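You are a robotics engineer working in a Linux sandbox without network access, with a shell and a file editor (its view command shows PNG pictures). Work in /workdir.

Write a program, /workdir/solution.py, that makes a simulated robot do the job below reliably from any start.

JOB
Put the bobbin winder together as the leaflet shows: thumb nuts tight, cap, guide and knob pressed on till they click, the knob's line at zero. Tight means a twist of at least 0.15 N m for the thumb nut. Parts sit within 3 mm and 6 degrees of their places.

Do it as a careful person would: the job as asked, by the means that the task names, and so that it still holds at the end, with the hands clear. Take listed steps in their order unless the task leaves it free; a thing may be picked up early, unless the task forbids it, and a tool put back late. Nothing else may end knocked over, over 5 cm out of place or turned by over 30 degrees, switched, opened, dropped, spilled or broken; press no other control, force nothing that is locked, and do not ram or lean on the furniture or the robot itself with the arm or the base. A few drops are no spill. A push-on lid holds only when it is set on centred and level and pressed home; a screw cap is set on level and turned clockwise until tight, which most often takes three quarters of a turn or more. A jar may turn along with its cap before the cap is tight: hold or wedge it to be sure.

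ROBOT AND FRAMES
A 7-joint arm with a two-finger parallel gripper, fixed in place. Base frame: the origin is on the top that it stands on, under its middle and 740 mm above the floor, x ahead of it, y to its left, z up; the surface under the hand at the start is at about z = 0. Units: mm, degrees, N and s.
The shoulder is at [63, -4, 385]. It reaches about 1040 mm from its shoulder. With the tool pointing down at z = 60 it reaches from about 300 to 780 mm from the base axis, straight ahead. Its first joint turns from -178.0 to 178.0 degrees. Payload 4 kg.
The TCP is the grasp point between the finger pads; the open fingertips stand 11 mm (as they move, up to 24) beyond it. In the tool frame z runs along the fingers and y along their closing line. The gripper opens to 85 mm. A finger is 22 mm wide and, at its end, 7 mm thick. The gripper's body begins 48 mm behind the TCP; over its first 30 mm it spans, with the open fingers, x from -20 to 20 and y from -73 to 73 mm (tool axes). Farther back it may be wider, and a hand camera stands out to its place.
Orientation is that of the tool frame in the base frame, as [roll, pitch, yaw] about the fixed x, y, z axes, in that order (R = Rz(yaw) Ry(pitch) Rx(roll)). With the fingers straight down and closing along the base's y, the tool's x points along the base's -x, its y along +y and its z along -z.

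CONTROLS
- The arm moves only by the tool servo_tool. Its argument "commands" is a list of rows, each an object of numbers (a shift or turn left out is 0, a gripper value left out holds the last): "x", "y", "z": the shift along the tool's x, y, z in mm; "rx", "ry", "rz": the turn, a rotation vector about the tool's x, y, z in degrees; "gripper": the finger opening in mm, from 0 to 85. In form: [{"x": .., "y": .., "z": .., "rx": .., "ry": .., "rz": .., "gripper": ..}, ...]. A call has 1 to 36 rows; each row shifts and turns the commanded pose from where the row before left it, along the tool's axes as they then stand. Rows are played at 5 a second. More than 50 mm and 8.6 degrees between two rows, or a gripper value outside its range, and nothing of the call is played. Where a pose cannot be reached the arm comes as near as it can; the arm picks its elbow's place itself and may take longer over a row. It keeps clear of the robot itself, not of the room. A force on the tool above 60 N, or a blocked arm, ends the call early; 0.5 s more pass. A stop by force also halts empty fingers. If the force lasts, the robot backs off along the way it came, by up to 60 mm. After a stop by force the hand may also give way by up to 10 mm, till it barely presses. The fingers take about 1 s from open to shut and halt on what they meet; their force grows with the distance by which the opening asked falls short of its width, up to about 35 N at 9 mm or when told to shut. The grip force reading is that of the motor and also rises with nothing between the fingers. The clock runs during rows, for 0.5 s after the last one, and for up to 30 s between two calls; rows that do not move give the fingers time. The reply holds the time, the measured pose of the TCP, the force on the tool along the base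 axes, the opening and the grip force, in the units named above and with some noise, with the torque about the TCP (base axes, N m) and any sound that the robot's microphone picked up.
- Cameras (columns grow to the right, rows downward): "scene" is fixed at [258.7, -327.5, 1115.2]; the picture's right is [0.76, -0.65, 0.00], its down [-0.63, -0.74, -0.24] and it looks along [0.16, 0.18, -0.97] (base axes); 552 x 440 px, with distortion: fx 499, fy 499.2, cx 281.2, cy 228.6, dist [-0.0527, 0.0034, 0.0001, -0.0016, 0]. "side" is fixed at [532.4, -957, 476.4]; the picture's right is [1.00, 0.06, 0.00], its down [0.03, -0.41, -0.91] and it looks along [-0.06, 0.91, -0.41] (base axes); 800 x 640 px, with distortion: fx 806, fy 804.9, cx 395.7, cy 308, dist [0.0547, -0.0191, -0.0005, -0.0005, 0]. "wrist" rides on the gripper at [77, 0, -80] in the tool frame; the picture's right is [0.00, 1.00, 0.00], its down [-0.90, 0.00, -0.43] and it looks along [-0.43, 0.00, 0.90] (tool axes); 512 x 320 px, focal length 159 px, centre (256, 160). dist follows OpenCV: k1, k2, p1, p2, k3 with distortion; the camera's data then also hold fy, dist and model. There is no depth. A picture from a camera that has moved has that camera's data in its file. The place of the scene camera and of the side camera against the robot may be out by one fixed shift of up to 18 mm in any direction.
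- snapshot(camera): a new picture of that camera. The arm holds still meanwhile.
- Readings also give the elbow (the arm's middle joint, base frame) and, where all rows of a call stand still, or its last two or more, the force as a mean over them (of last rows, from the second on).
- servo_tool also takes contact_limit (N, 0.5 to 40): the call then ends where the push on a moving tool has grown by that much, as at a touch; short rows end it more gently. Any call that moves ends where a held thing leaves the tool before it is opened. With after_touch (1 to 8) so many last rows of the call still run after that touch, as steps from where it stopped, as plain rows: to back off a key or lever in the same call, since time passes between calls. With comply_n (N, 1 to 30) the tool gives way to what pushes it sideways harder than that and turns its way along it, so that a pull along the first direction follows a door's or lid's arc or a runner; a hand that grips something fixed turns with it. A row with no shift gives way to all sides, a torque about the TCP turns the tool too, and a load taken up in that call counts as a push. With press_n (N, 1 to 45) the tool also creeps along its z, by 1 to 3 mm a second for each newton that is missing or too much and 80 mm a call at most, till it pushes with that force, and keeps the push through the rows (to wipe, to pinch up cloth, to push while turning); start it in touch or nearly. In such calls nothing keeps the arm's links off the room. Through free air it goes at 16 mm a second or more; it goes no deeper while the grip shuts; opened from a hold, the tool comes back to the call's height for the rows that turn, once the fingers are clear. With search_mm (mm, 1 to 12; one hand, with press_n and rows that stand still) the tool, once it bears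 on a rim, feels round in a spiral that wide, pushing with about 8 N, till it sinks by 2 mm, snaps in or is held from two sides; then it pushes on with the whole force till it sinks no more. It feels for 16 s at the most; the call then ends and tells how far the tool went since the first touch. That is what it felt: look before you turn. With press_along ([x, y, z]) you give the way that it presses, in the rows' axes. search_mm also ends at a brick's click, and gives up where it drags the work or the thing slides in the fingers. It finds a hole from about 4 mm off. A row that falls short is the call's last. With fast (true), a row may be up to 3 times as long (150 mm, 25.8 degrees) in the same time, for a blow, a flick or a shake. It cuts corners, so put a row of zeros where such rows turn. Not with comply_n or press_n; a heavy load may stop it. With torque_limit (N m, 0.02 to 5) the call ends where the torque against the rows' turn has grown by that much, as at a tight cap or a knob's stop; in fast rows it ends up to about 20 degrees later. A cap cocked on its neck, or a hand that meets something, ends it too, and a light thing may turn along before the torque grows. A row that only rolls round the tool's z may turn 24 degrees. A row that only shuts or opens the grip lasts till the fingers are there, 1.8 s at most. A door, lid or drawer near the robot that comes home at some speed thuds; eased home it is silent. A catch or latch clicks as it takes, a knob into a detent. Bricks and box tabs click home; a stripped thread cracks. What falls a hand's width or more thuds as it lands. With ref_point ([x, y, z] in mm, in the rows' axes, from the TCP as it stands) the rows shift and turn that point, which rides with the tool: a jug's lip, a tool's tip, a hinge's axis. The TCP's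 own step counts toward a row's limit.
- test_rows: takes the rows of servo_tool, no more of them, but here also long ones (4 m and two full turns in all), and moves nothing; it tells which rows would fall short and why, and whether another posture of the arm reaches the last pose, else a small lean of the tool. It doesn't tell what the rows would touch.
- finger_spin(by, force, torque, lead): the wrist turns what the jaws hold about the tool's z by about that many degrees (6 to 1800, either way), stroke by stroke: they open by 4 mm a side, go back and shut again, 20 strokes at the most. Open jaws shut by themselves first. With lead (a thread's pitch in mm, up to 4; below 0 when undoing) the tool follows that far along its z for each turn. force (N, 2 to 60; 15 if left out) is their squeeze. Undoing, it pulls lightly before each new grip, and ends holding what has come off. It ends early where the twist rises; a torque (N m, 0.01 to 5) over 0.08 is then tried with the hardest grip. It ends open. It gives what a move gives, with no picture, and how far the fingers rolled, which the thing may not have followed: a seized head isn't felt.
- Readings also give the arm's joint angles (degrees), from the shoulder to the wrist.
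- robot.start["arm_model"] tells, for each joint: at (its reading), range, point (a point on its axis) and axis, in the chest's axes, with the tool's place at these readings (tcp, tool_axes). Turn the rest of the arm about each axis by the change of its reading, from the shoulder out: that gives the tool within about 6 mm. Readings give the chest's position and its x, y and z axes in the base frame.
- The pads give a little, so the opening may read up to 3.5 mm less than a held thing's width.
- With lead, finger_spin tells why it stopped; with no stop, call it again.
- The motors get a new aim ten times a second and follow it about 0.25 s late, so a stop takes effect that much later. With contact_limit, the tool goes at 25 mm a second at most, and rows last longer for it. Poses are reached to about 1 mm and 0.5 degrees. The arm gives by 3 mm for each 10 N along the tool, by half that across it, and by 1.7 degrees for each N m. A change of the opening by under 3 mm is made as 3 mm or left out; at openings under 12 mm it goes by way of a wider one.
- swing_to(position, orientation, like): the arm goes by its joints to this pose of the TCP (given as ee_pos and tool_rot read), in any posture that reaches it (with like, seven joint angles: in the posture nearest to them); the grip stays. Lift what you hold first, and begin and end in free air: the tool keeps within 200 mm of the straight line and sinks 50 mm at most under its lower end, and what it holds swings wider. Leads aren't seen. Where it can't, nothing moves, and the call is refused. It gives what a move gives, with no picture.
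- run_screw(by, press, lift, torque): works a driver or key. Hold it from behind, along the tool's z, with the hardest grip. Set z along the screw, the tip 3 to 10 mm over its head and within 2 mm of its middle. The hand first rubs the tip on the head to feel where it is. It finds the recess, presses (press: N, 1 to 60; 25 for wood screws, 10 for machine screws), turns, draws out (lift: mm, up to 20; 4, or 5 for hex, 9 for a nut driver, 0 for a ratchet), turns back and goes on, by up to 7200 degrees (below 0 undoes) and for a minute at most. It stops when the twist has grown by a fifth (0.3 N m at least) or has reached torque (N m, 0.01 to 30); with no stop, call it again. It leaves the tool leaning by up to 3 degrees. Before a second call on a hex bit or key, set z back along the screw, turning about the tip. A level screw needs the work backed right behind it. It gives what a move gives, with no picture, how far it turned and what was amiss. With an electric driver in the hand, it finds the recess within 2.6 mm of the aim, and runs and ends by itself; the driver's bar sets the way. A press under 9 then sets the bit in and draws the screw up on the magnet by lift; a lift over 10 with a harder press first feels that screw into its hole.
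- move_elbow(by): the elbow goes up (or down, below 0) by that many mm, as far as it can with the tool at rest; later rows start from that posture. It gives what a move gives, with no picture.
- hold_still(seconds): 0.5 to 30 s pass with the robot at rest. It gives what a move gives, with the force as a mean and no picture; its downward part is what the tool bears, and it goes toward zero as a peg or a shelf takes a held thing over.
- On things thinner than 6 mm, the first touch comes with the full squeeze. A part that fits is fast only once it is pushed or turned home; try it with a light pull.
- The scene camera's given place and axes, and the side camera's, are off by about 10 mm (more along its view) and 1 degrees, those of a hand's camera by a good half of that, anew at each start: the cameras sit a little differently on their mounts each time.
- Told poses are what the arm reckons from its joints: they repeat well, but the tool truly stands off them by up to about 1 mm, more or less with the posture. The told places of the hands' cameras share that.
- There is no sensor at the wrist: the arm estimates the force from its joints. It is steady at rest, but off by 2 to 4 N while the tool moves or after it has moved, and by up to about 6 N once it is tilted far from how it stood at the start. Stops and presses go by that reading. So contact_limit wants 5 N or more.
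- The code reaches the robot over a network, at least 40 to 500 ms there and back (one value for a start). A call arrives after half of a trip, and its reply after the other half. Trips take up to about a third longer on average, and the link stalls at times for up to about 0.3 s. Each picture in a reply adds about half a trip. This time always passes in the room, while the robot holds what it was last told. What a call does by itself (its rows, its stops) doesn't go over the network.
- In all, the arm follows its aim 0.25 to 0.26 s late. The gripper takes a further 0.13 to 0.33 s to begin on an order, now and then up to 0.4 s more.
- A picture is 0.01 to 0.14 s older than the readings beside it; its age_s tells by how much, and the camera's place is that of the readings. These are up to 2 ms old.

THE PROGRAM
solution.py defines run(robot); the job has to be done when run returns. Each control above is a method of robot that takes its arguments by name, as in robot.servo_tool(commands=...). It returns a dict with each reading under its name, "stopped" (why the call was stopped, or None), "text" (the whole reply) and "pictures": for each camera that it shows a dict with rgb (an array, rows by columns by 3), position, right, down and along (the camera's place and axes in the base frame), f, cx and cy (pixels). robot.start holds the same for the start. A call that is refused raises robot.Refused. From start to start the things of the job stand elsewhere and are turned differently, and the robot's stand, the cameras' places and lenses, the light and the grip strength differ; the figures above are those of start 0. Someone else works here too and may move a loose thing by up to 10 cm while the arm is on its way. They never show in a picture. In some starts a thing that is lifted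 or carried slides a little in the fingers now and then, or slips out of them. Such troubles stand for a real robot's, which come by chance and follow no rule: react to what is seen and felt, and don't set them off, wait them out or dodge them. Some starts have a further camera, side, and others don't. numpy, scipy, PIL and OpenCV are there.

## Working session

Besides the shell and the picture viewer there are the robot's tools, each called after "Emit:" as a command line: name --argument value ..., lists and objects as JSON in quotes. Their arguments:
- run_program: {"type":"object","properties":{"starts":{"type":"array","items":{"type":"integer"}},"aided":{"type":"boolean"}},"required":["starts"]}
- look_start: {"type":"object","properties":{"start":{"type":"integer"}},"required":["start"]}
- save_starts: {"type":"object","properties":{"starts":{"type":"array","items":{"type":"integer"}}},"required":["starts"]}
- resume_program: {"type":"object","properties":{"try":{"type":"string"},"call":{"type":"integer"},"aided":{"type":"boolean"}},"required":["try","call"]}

Start 0 reads:
time: 0.0
ee_pos: [435.5, 324.9, 322.4]
tool_rot: [180.0, 0.1, -179.9]
contact_force: [0.0, 0.0, 0.0]
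moment: [0.0, 0.0, 0.0]
finger_gap: 85.2
gripper_force: 0.0
joint angles: [34.1, 29.9, -10.6, 82.8, 5.8, 67.8, 134.5]
elbow: [235.9, 112.9, 749.8]
chest position: [0.2, -0.1, 384.9]
chest axes: [[1.0, 0.0004, 0.0], [-0.0004, 1.0, 0.0], [0.0, 0.0, 1.0]]
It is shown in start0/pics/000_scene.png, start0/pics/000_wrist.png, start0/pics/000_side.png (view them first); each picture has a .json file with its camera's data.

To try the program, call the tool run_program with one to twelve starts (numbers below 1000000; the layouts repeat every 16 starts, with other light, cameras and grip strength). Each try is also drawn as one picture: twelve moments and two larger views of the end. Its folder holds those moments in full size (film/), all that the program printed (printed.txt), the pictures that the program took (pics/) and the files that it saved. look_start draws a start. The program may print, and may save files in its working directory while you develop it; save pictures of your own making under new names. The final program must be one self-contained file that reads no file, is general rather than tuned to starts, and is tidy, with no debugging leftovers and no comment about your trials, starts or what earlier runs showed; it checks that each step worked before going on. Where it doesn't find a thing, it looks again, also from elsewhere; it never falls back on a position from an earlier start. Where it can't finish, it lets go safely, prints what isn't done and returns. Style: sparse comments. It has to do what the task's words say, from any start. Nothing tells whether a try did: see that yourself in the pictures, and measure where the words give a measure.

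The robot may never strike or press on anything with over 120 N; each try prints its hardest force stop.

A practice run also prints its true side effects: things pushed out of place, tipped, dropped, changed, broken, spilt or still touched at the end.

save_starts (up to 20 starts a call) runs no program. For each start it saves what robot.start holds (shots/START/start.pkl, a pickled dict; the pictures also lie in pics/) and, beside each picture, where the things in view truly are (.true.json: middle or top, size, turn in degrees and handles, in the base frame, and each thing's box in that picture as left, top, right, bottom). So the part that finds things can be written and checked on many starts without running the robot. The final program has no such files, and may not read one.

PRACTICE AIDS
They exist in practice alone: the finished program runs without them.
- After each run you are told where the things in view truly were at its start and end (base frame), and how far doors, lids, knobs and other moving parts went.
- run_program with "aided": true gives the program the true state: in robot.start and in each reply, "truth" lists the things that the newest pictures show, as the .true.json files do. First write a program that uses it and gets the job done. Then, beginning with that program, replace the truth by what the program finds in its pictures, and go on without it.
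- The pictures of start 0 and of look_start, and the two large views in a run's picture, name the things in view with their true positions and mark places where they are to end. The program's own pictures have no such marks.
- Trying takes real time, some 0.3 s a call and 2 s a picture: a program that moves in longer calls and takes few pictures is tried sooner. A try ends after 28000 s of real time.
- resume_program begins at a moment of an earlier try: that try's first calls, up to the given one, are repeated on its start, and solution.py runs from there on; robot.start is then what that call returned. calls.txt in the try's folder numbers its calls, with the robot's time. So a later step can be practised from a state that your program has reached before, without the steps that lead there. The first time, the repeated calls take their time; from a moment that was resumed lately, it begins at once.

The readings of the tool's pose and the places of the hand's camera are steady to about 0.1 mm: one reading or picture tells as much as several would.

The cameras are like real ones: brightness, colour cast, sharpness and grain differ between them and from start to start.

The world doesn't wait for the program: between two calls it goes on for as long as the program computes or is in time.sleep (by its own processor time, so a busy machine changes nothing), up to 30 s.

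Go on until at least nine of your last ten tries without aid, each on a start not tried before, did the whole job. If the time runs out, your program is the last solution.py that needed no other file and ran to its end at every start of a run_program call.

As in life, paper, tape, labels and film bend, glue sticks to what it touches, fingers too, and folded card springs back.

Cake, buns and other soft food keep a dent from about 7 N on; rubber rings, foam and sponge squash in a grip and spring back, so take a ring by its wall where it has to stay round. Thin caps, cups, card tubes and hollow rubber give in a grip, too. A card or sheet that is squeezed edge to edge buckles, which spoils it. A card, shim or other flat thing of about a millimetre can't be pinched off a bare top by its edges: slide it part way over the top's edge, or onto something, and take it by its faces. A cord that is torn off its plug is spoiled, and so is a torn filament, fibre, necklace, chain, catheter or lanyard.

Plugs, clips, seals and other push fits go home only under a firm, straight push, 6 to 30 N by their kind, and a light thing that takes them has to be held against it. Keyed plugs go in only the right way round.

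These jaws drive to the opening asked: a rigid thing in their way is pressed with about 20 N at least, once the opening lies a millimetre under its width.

```bash
cd /workdir; ls -laR . | head -50; cat start0/pics/*.json; nproc; free -g; python3 -V; python3 -c "import cv2, scipy, numpy; print(cv2.__version__, scipy.__version__, numpy.__version__)"
```

```text
.:
total 16
drwxr-xr-x  4 agent agent 4096 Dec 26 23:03 .
drwxr-xr-x 22 root  root  4096 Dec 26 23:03 ..
drwxr-xr-x  2 agent agent 4096 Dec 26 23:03 pics
drwxr-xr-x  3 agent agent 4096 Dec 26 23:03 start0

./pics:
total 8
drwxr-xr-x 2 agent agent 4096 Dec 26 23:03 .
drwxr-xr-x 4 agent agent 4096 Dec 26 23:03 ..

./start0:
total 12
drwxr-xr-x 3 agent agent 4096 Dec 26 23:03 .
drwxr-xr-x 4 agent agent 4096 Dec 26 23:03 ..
drwxr-xr-x 2 agent agent 4096 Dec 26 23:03 pics

./start0/pics:
total 1336
drwxr-xr-x 2 agent agent   4096 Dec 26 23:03 .
drwxr-xr-x 3 agent agent   4096 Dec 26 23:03 ..
-rw-r--r-- 1 agent agent    276 Jan  1  1970 000_scene.json
-rw-r--r-- 1 agent agent 314212 Jan  1  1970 000_scene.png
-rw-r--r-- 1 agent agent    271 Jan  1  1970 000_side.json
-rw-r--r-- 1 agent agent 744267 Jan  1  1970 000_side.png
-rw-r--r-- 1 agent agent    193 Jan  1  1970 000_wrist.json
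-rw-r--r-- 1 agent agent 285363 Jan  1  1970 000_wrist.png
{"position": [258.7, -327.5, 1115.2], "right": [0.7598, -0.6502, 0.0], "down": [-0.6312, -0.7375, -0.2402], "along": [0.1562, 0.1825, -0.9707], "f": 499.0, "cx": 281.2, "cy": 228.6, "fy": 499.2, "dist": [-0.0527, 0.0034, 0.0001, -0.0016, 0], "model": "radial", "age_s": 0.032}{"position": [532.4, -957.0, 476.4], "right": [0.9981, 0.0621, 0.0], "down": [0.0255, -0.41, -0.9117], "along": [-0.0566, 0.91, -0.4108], "f": 806.0, "cx": 395.7, "cy": 308.0, "fy": 804.9, "dist": [0.0547, -0.0191, -0.0005, -0.0005, 0], "model": "radial", "age_s": 0.047}{"position": [358.1, 325.5, 402.0], "right": [-0.0017, 1.0, -0.0002], "down": [0.9027, 0.0015, 0.4304], "along": [0.4304, 0.0005, -0.9027], "f": 159.1, "cx": 256.0, "cy": 160.0, "age_s": 0.039}2
               total        used        free      shared  buff/cache   available
Mem:               3           0           3           0           0           3
Swap:              0           0           0
Python 3.13.15
4.12.0 1.16.1 2.3.5
```

View /workdir/start0/pics/000_scene.png

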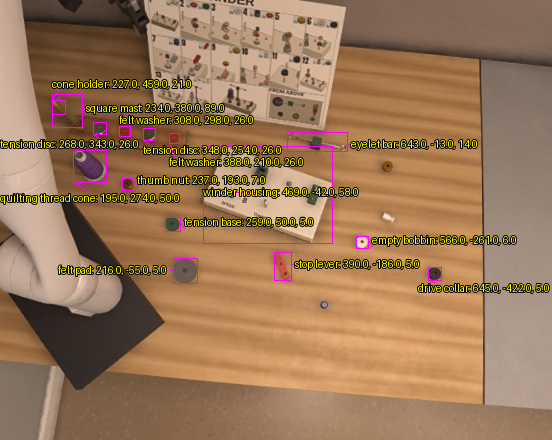

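View /workdir/start0/pics/000_wrist.png

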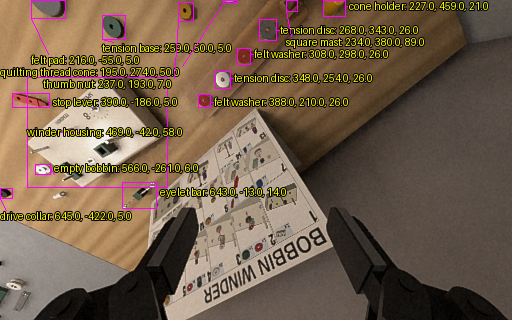

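View /workdir/start0/pics/000_side.png

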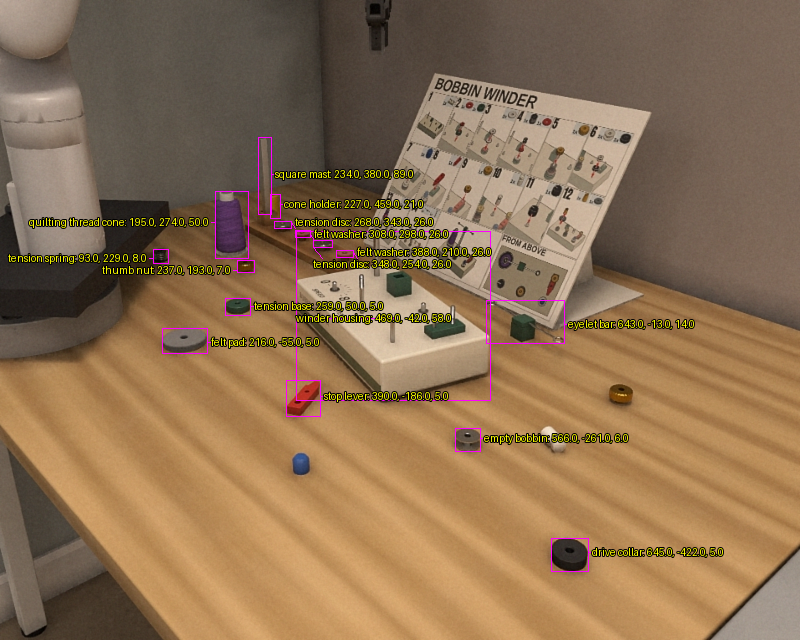

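Emit:
save_starts --starts '[0,1,2,3,4,5,6,7,8,9,10,11,12,13,14,15]'

```text
shots/0: start.pkl, pics/000_scene.true.json, pics/000_wrist.true.json, pics/000_side.true.json
shots/1: start.pkl, pics/000_scene.true.json, pics/000_wrist.true.json, pics/000_side.true.json
shots/2: start.pkl, pics/000_scene.true.json, pics/000_wrist.true.json, pics/000_side.true.json
shots/3: start.pkl, pics/000_scene.true.json, pics/000_wrist.true.json, pics/000_side.true.json
shots/4: start.pkl, pics/000_scene.true.json, pics/000_wrist.true.json, pics/000_side.true.json
shots/5: start.pkl, pics/000_scene.true.json, pics/000_wrist.true.json, pics/000_side.true.json
shots/6: start.pkl, pics/000_scene.true.json, pics/000_wrist.true.json, pics/000_side.true.json
shots/7: start.pkl, pics/000_scene.true.json, pics/000_wrist.true.json, pics/000_side.true.json
shots/8: start.pkl, pics/000_scene.true.json, pics/000_wrist.true.json, pics/000_side.true.json
shots/9: start.pkl, pics/000_scene.true.json, pics/000_wrist.true.json, pics/000_side.true.json
shots/10: start.pkl, pics/000_scene.true.json, pics/000_wrist.true.json, pics/000_side.true.json
shots/11: start.pkl, pics/000_scene.true.json, pics/000_wrist.true.json, pics/000_side.true.json
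shots/12: start.pkl, pics/000_scene.true.json, pics/000_wrist.true.json, pics/000_side.true.json
shots/13: start.pkl, pics/000_scene.true.json, pics/000_wrist.true.json, pics/000_side.true.json
shots/14: start.pkl, pics/000_scene.true.json, pics/000_wrist.true.json, pics/000_side.true.json
shots/15: start.pkl, pics/000_scene.true.json, pics/000_wrist.true.json, pics/000_side.true.json
```

```bash
cd /workdir; ls -R shots/0; for f in shots/0/pics/*.true.json; do echo $f; python3 -c "
import json,sys
d=json.load(open('$f'))
print(type(d))
for t in (d if isinstance(d,list) else d.items()): print(t)
"; done; python3 -c "
import pickle
d=pickle.load(open('shots/0/start.pkl','rb'))
for k,v in d.items():
    if k=='pictures':
        for c,p in v.items(): print(c,{a:(b.shape if hasattr(b,'shape') else b) for a,b in p.items()})
    else: print(k,v)
"
```

```text
shots/0:
pics
start.pkl

shots/0/pics:
000_scene.json
000_scene.png
000_scene.true.json
000_side.json
000_side.png
000_side.true.json
000_wrist.json
000_wrist.png
000_wrist.true.json
shots/0/pics/000_scene.true.json
<class 'dict'>
('time_s', 0.0)
('things', [{'name': 'winder housing', 'centre': [469.0, -42.0, 58.0], 'size': [260.0, 140.0, 116.0], 'yaw': -60.0, 'tilt': 0, 'foot_top_z': [0.0, 116.0], 'box': [203, 146, 332, 243]}, {'name': 'tension base', 'centre': [259.0, 50.0, 5.0], 'size': [33.0, 33.0, 10.0], 'yaw': 10.0, 'tilt': 0, 'foot_top_z': [0.0, 10.0], 'box': [165, 217, 180, 231]}, {'name': 'felt washer', 'centre': [308.0, 298.0, 26.0], 'size': [25.0, 25.0, 3.0], 'yaw': -48.0, 'tilt': 0, 'foot_top_z': [24.0, 27.0], 'box': [119, 126, 130, 136]}, {'name': 'tension disc', 'centre': [268.0, 343.0, 26.0], 'size': [30.0, 30.0, 3.0], 'yaw': -48.0, 'tilt': 0, 'foot_top_z': [24.0, 27.0], 'box': [93, 122, 106, 134]}, {'name':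 'tension disc', 'centre': [348.0, 254.0, 26.0], 'size': [30.0, 30.0, 3.0], 'yaw': -48.0, 'tilt': 0, 'foot_top_z': [24.0, 27.0], 'box': [143, 128, 155, 140]}, {'name': 'felt washer', 'centre': [388.0, 210.0, 26.0], 'size': [25.0, 25.0, 3.0], 'yaw': -48.0, 'tilt': 0, 'foot_top_z': [24.0, 27.0], 'box': [169, 133, 179, 143]}, {'name': 'tension spring', 'centre': [93.0, 229.0, 8.0], 'size': [20.0, 20.0, 16.0], 'yaw': -38.0, 'tilt': 0, 'foot_top_z': [0.0, 16.0]}, {'name': 'stop lever', 'centre': [390.0, -186.0, 5.0], 'size': [63.0, 16.0, 10.0], 'yaw': 74.0, 'tilt': 0, 'foot_top_z': [0.0, 10.0], 'box': [274, 252, 291, 280]}, {'name': 'drive collar', 'centre': [645.0, -422.0, 5.0], 'size': [29.0, 29.0, 10.0], 'yaw': 98.0, 'tilt': 0, 'foot_top_z': [0.0, 10.0], 'box': [428, 267, 441, 280]}, {'name': 'empty bobbin', 'centre': [566.0, -261.0, 6.0], 'size': [25.0, 25.0, 11.0], 'yaw': -62.0, 'tilt': 0, 'foot_top_z': [0.0, 11.0], 'box': [356, 236, 368, 248]}, {'name': 'felt pad', 'centre': [216.0, -55.0, 5.0], 'size': [54.0, 54.0, 9.0], 'yaw': -105.0, 'tilt': 0, 'foot_top_z': [0.0, 9.0], 'box': [173, 258, 197, 283]}, {'name': 'cone holder', 'centre': [227.0, 459.0, 21.0], 'size': [27.0, 27.0, 42.0], 'yaw': -94.0, 'tilt': 0, 'foot_top_z': [0.0, 42.0], 'box': [52, 100, 65, 114]}, {'name': 'quilting thread cone', 'centre': [195.0, 274.0, 50.0], 'size': [52.0, 50.0, 100.0], 'yaw': 43.0, 'tilt': 0, 'foot_top_z': [0.0, 100.0], 'box': [73, 150, 106, 182]}, {'name': 'square mast', 'centre': [234.0, 380.0, 89.0], 'size': [12.0, 12.0, 150.0], 'yaw': -48.0, 'tilt': 0, 'foot_top_z': [14.0, 164.0], 'box': [52, 94, 82, 127]}, {'name': 'eyelet bar', 'centre': [643.0, -13.0, 14.0], 'size': [149.0, 22.0, 27.0], 'yaw': -55.0, 'tilt': 0, 'foot_top_z': [0.0, 27.0], 'box': [287, 132, 347, 151]}, {'name':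 'thumb nut', 'centre': [237.0, 193.0, 7.0], 'size': [25.0, 25.0, 14.0], 'yaw': 100.0, 'tilt': 0, 'foot_top_z': [0.0, 14.0], 'box': [122, 178, 133, 190]}])
shots/0/pics/000_side.true.json
<class 'dict'>
('time_s', 0.0)
('things', [{'name': 'winder housing', 'centre': [469.0, -42.0, 58.0], 'size': [260.0, 140.0, 116.0], 'yaw': -60.0, 'tilt': 0, 'foot_top_z': [0.0, 116.0], 'box': [296, 231, 490, 400]}, {'name': 'tension base', 'centre': [259.0, 50.0, 5.0], 'size': [33.0, 33.0, 10.0], 'yaw': 10.0, 'tilt': 0, 'foot_top_z': [0.0, 10.0], 'box': [225, 298, 250, 315]}, {'name': 'felt washer', 'centre': [308.0, 298.0, 26.0], 'size': [25.0, 25.0, 3.0], 'yaw': -48.0, 'tilt': 0, 'foot_top_z': [24.0, 27.0], 'box': [295, 230, 310, 237]}, {'name': 'tension disc', 'centre': [268.0, 343.0, 26.0], 'size': [30.0, 30.0, 3.0], 'yaw': -48.0, 'tilt': 0, 'foot_top_z': [24.0, 27.0], 'box': [274, 221, 291, 228]}, {'name': 'tension disc', 'centre': [348.0, 254.0, 26.0], 'size': [30.0, 30.0, 3.0], 'yaw': -48.0, 'tilt': 0, 'foot_top_z': [24.0, 27.0], 'box': [313, 240, 332, 247]}, {'name': 'felt washer', 'centre': [388.0, 210.0, 26.0], 'size': [25.0, 25.0, 3.0], 'yaw': -48.0, 'tilt': 0, 'foot_top_z': [24.0, 27.0], 'box': [336, 250, 353, 257]}, {'name': 'tension spring', 'centre': [93.0, 229.0, 8.0], 'size': [20.0, 20.0, 16.0], 'yaw': -38.0, 'tilt': 0, 'foot_top_z': [0.0, 16.0], 'box': [153, 249, 168, 263]}, {'name': 'stop lever', 'centre': [390.0, -186.0, 5.0], 'size': [63.0, 16.0, 10.0], 'yaw': 74.0, 'tilt': 0, 'foot_top_z': [0.0, 10.0], 'box': [286, 380, 320, 416]}, {'name': 'drive collar', 'centre': [645.0, -422.0, 5.0], 'size': [29.0, 29.0, 10.0], 'yaw': 98.0, 'tilt': 0, 'foot_top_z': [0.0, 10.0], 'box': [551, 538, 588, 571]}, {'name': 'empty bobbin', 'centre': [566.0, -261.0, 6.0], 'size': [25.0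, 25.0, 11.0], 'yaw': -62.0, 'tilt': 0, 'foot_top_z': [0.0, 11.0], 'box': [455, 428, 480, 451]}, {'name': 'felt pad', 'centre': [216.0, -55.0, 5.0], 'size': [54.0, 54.0, 9.0], 'yaw': -105.0, 'tilt': 0, 'foot_top_z': [0.0, 9.0], 'box': [162, 328, 207, 353]}, {'name': 'cone holder', 'centre': [227.0, 459.0, 21.0], 'size': [27.0, 27.0, 42.0], 'yaw': -94.0, 'tilt': 0, 'foot_top_z': [0.0, 42.0], 'box': [270, 194, 280, 218]}, {'name': 'quilting thread cone', 'centre': [195.0, 274.0, 50.0], 'size': [52.0, 50.0, 100.0], 'yaw': 43.0, 'tilt': 0, 'foot_top_z': [0.0, 100.0], 'box': [215, 191, 248, 258]}, {'name': 'square mast', 'centre': [234.0, 380.0, 89.0], 'size': [12.0, 12.0, 150.0], 'yaw': -48.0, 'tilt': 0, 'foot_top_z': [14.0, 164.0], 'box': [258, 137, 271, 214]}, {'name': 'eyelet bar', 'centre': [643.0, -13.0, 14.0], 'size': [149.0, 22.0, 27.0], 'yaw': -55.0, 'tilt': 0, 'foot_top_z': [0.0, 27.0], 'box': [486, 300, 564, 343]}, {'name': 'thumb nut', 'centre': [237.0, 193.0, 7.0], 'size': [25.0, 25.0, 14.0], 'yaw': 100.0, 'tilt': 0, 'foot_top_z': [0.0, 14.0], 'box': [237, 260, 254, 272]}])
shots/0/pics/000_wrist.true.json
<class 'dict'>
('time_s', 0.0)
('things', [{'name': 'winder housing', 'centre': [469.0, -42.0, 58.0], 'size': [260.0, 140.0, 116.0], 'yaw': -60.0, 'tilt': 0, 'foot_top_z': [0.0, 116.0], 'box': [27, 77, 167, 187]}, {'name': 'tension base', 'centre': [259.0, 50.0, 5.0], 'size': [33.0, 33.0, 10.0], 'yaw': 10.0, 'tilt': 0, 'foot_top_z': [0.0, 10.0], 'box': [102, 15, 125, 39]}, {'name': 'felt washer', 'centre': [308.0, 298.0, 26.0], 'size': [25.0, 25.0, 3.0], 'yaw': -48.0, 'tilt': 0, 'foot_top_z': [24.0, 27.0], 'box': [237, 48, 250, 64]}, {'name': 'tension disc', 'centre': [268.0, 343.0, 26.0], 'size': [30.0, 30.0, 3.0], 'yaw': -48.0, 'tilt': 0, 'foot_top_z': [24.0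, 27.0], 'box': [259, 19, 276, 40]}, {'name': 'tension disc', 'centre': [348.0, 254.0, 26.0], 'size': [30.0, 30.0, 3.0], 'yaw': -48.0, 'tilt': 0, 'foot_top_z': [24.0, 27.0], 'box': [215, 71, 230, 88]}, {'name': 'felt washer', 'centre': [388.0, 210.0, 26.0], 'size': [25.0, 25.0, 3.0], 'yaw': -48.0, 'tilt': 0, 'foot_top_z': [24.0, 27.0], 'box': [198, 94, 210, 107]}, {'name': 'tension spring', 'centre': [93.0, 229.0, 8.0], 'size': [20.0, 20.0, 16.0], 'yaw': -38.0, 'tilt': 0, 'foot_top_z': [0.0, 16.0]}, {'name': 'stop lever', 'centre': [390.0, -186.0, 5.0], 'size': [63.0, 16.0, 10.0], 'yaw': 74.0, 'tilt': 0, 'foot_top_z': [0.0, 10.0], 'box': [12, 93, 49, 107]}, {'name': 'drive collar', 'centre': [645.0, -422.0, 5.0], 'size': [29.0, 29.0, 10.0], 'yaw': 98.0, 'tilt': 0, 'foot_top_z': [0.0, 10.0], 'box': [0, 188, 12, 198]}, {'name': 'empty bobbin', 'centre': [566.0, -261.0, 6.0], 'size': [25.0, 25.0, 11.0], 'yaw': -62.0, 'tilt': 0, 'foot_top_z': [0.0, 11.0], 'box': [35, 164, 50, 174]}, {'name': 'felt pad', 'centre': [216.0, -55.0, 5.0], 'size': [54.0, 54.0, 9.0], 'yaw': -105.0, 'tilt': 0, 'foot_top_z': [0.0, 9.0], 'box': [31, 0, 65, 18]}, {'name': 'cone holder', 'centre': [227.0, 459.0, 21.0], 'size': [27.0, 27.0, 42.0], 'yaw': -94.0, 'tilt': 0, 'foot_top_z': [0.0, 42.0], 'box': [323, 0, 345, 16]}, {'name': 'quilting thread cone', 'centre': [195.0, 274.0, 50.0], 'size': [52.0, 50.0, 100.0], 'yaw': 43.0, 'tilt': 0, 'foot_top_z': [0.0, 100.0], 'box': [223, 0, 237, 3]}, {'name': 'square mast', 'centre': [234.0, 380.0, 89.0], 'size': [12.0, 12.0, 150.0], 'yaw': -48.0, 'tilt': 0, 'foot_top_z': [14.0, 164.0], 'box': [286, 0, 297, 11]}, {'name': 'eyelet bar', 'centre': [643.0, -13.0, 14.0], 'size': [149.0, 22.0, 27.0], 'yaw': -55.0, 'tilt': 0, 'foot_top_z': [0.0, 27.0], 'box': [122, 182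, 156, 208]}, {'name': 'thumb nut', 'centre': [237.0, 193.0, 7.0], 'size': [25.0, 25.0, 14.0], 'yaw': 100.0, 'tilt': 0, 'foot_top_z': [0.0, 14.0], 'box': [178, 2, 193, 21]}])
stopped None
text time: 0.0
ee_pos: [435.5, 324.9, 322.4]
tool_rot: [180.0, 0.1, -179.9]
contact_force: [0.0, 0.0, 0.0]
moment: [0.0, 0.0, 0.0]
finger_gap: 85.2
gripper_force: 0.0
joint angles: [34.1, 29.9, -10.6, 82.8, 5.8, 67.8, 134.5]
elbow: [235.9, 112.9, 749.8]
chest position: [0.2, -0.1, 384.9]
chest axes: [[1.0, 0.0004, 0.0], [-0.0004, 1.0, 0.0], [0.0, 0.0, 1.0]]
time 0.0
ee_pos [435.5, 324.9, 322.4]
tool_rot [180.0, 0.1, -179.9]
contact_force [0.0, 0.0, 0.0]
moment [0.0, 0.0, 0.0]
finger_gap 85.2
gripper_force 0.0
joint angles [34.1, 29.9, -10.6, 82.8, 5.8, 67.8, 134.5]
elbow [235.9, 112.9, 749.8]
chest position [0.2, -0.1, 384.9]
chest axes [[1.0, 0.0004, 0.0], [-0.0004, 1.0, 0.0], [0.0, 0.0, 1.0]]
scene {'position': (3,), 'right': (3,), 'down': (3,), 'along': (3,), 'f': 499.0, 'cx': 281.2, 'cy': 228.6, 'fy': 499.2, 'dist': (5,), 'model': 'radial', 'age_s': 0.032, 'rgb': (440, 552, 3)}
wrist {'position': (3,), 'right': (3,), 'down': (3,), 'along': (3,), 'f': 159.1, 'cx': 256.0, 'cy': 160.0, 'age_s': 0.039, 'rgb': (320, 512, 3)}
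side {'position': (3,), 'right': (3,), 'down': (3,), 'along': (3,), 'f': 806.0, 'cx': 395.7, 'cy': 308.0, 'fy': 804.9, 'dist': (5,), 'model': 'radial', 'age_s': 0.047, 'rgb': (640, 800, 3)}
arm_model {'at': [34.09, 29.92, -10.63, 82.81, 5.77, 67.78, 134.51], 'range': [[-175.0, 175.0], [-126.0, 126.0], [-175.0, 175.0], [2.0, 145.0], [-175.0, 175.0], [-117.0, 117.0], [-175.0, 175.0]], 'point': [[60.0, 0.0, -128.3], [63.0, -4.5, 0.0], [153.5, 49.1, 182.4], [236.0, 112.5, 365.3], [366.9, 254.8, 287.1], [435.6, 324.9, 247.1], [435.6, 324.9, 79.7]], 'axis': [[0.0, 0.0, 1.0], [-0.5606, 0.8281, 0.0], [-0.4131, -0.2796, -0.8667], [-0.6834, 0.7242, 0.0921], [-0.649, -0.6604, 0.3778], [-0.7135, 0.7006, -0.001], [-0.001, 0.0004, 1.0]], 'slides': [False, False, False, False, False, False, False], 'tcp': [435.7, 324.9, -62.4], 'tool_axes': [[-1.0, -0.0006, -0.001], [-0.0006, 1.0, -0.0004], [0.001, -0.0004, -1.0]]}
```

```bash
cd /workdir; mkdir -p v; cat > mont.py <<'E'
import cv2,sys,numpy as np
def mont(files,out,cols=2,scale=1.0):
    ims=[cv2.imread(f) if isinstance(f,str) else f for f in files]
    ims=[cv2.resize(i,None,fx=scale,fy=scale,interpolation=cv2.INTER_CUBIC if scale>1 else cv2.INTER_AREA) for i in ims]
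    h=max(i.shape[0] for i in ims);w=max(i.shape[1] for i in ims)
    rows=(len(ims)+cols-1)//cols
    M=np.zeros((rows*h,cols*w,3),np.uint8)
    for k,i in enumerate(ims):
        M[k//cols*h:k//cols*h+i.shape[0],k%cols*w:k%cols*w+i.shape[1]]=i
    cv2.imwrite(out,M)
if __name__=='__main__':
    mont(sys.argv[4:],sys.argv[1],int(sys.argv[2]),float(sys.argv[3]))
E
python3 mont.py v/a.png 3 1 shots/{0,1,2,3,4,5,6,7,8}/pics/000_scene.png
python3 mont.py v/b.png 3 1 shots/{9,10,11,12,13,14,15}/pics/000_scene.png
python3 -c "
import cv2
i=cv2.imread('shots/0/pics/000_side.png')
cv2.imwrite('v/c.png',cv2.resize(i[60:340,360:660],None,fx=4,fy=4,interpolation=cv2.INTER_CUBIC))
"
```

```text
(no output)
```

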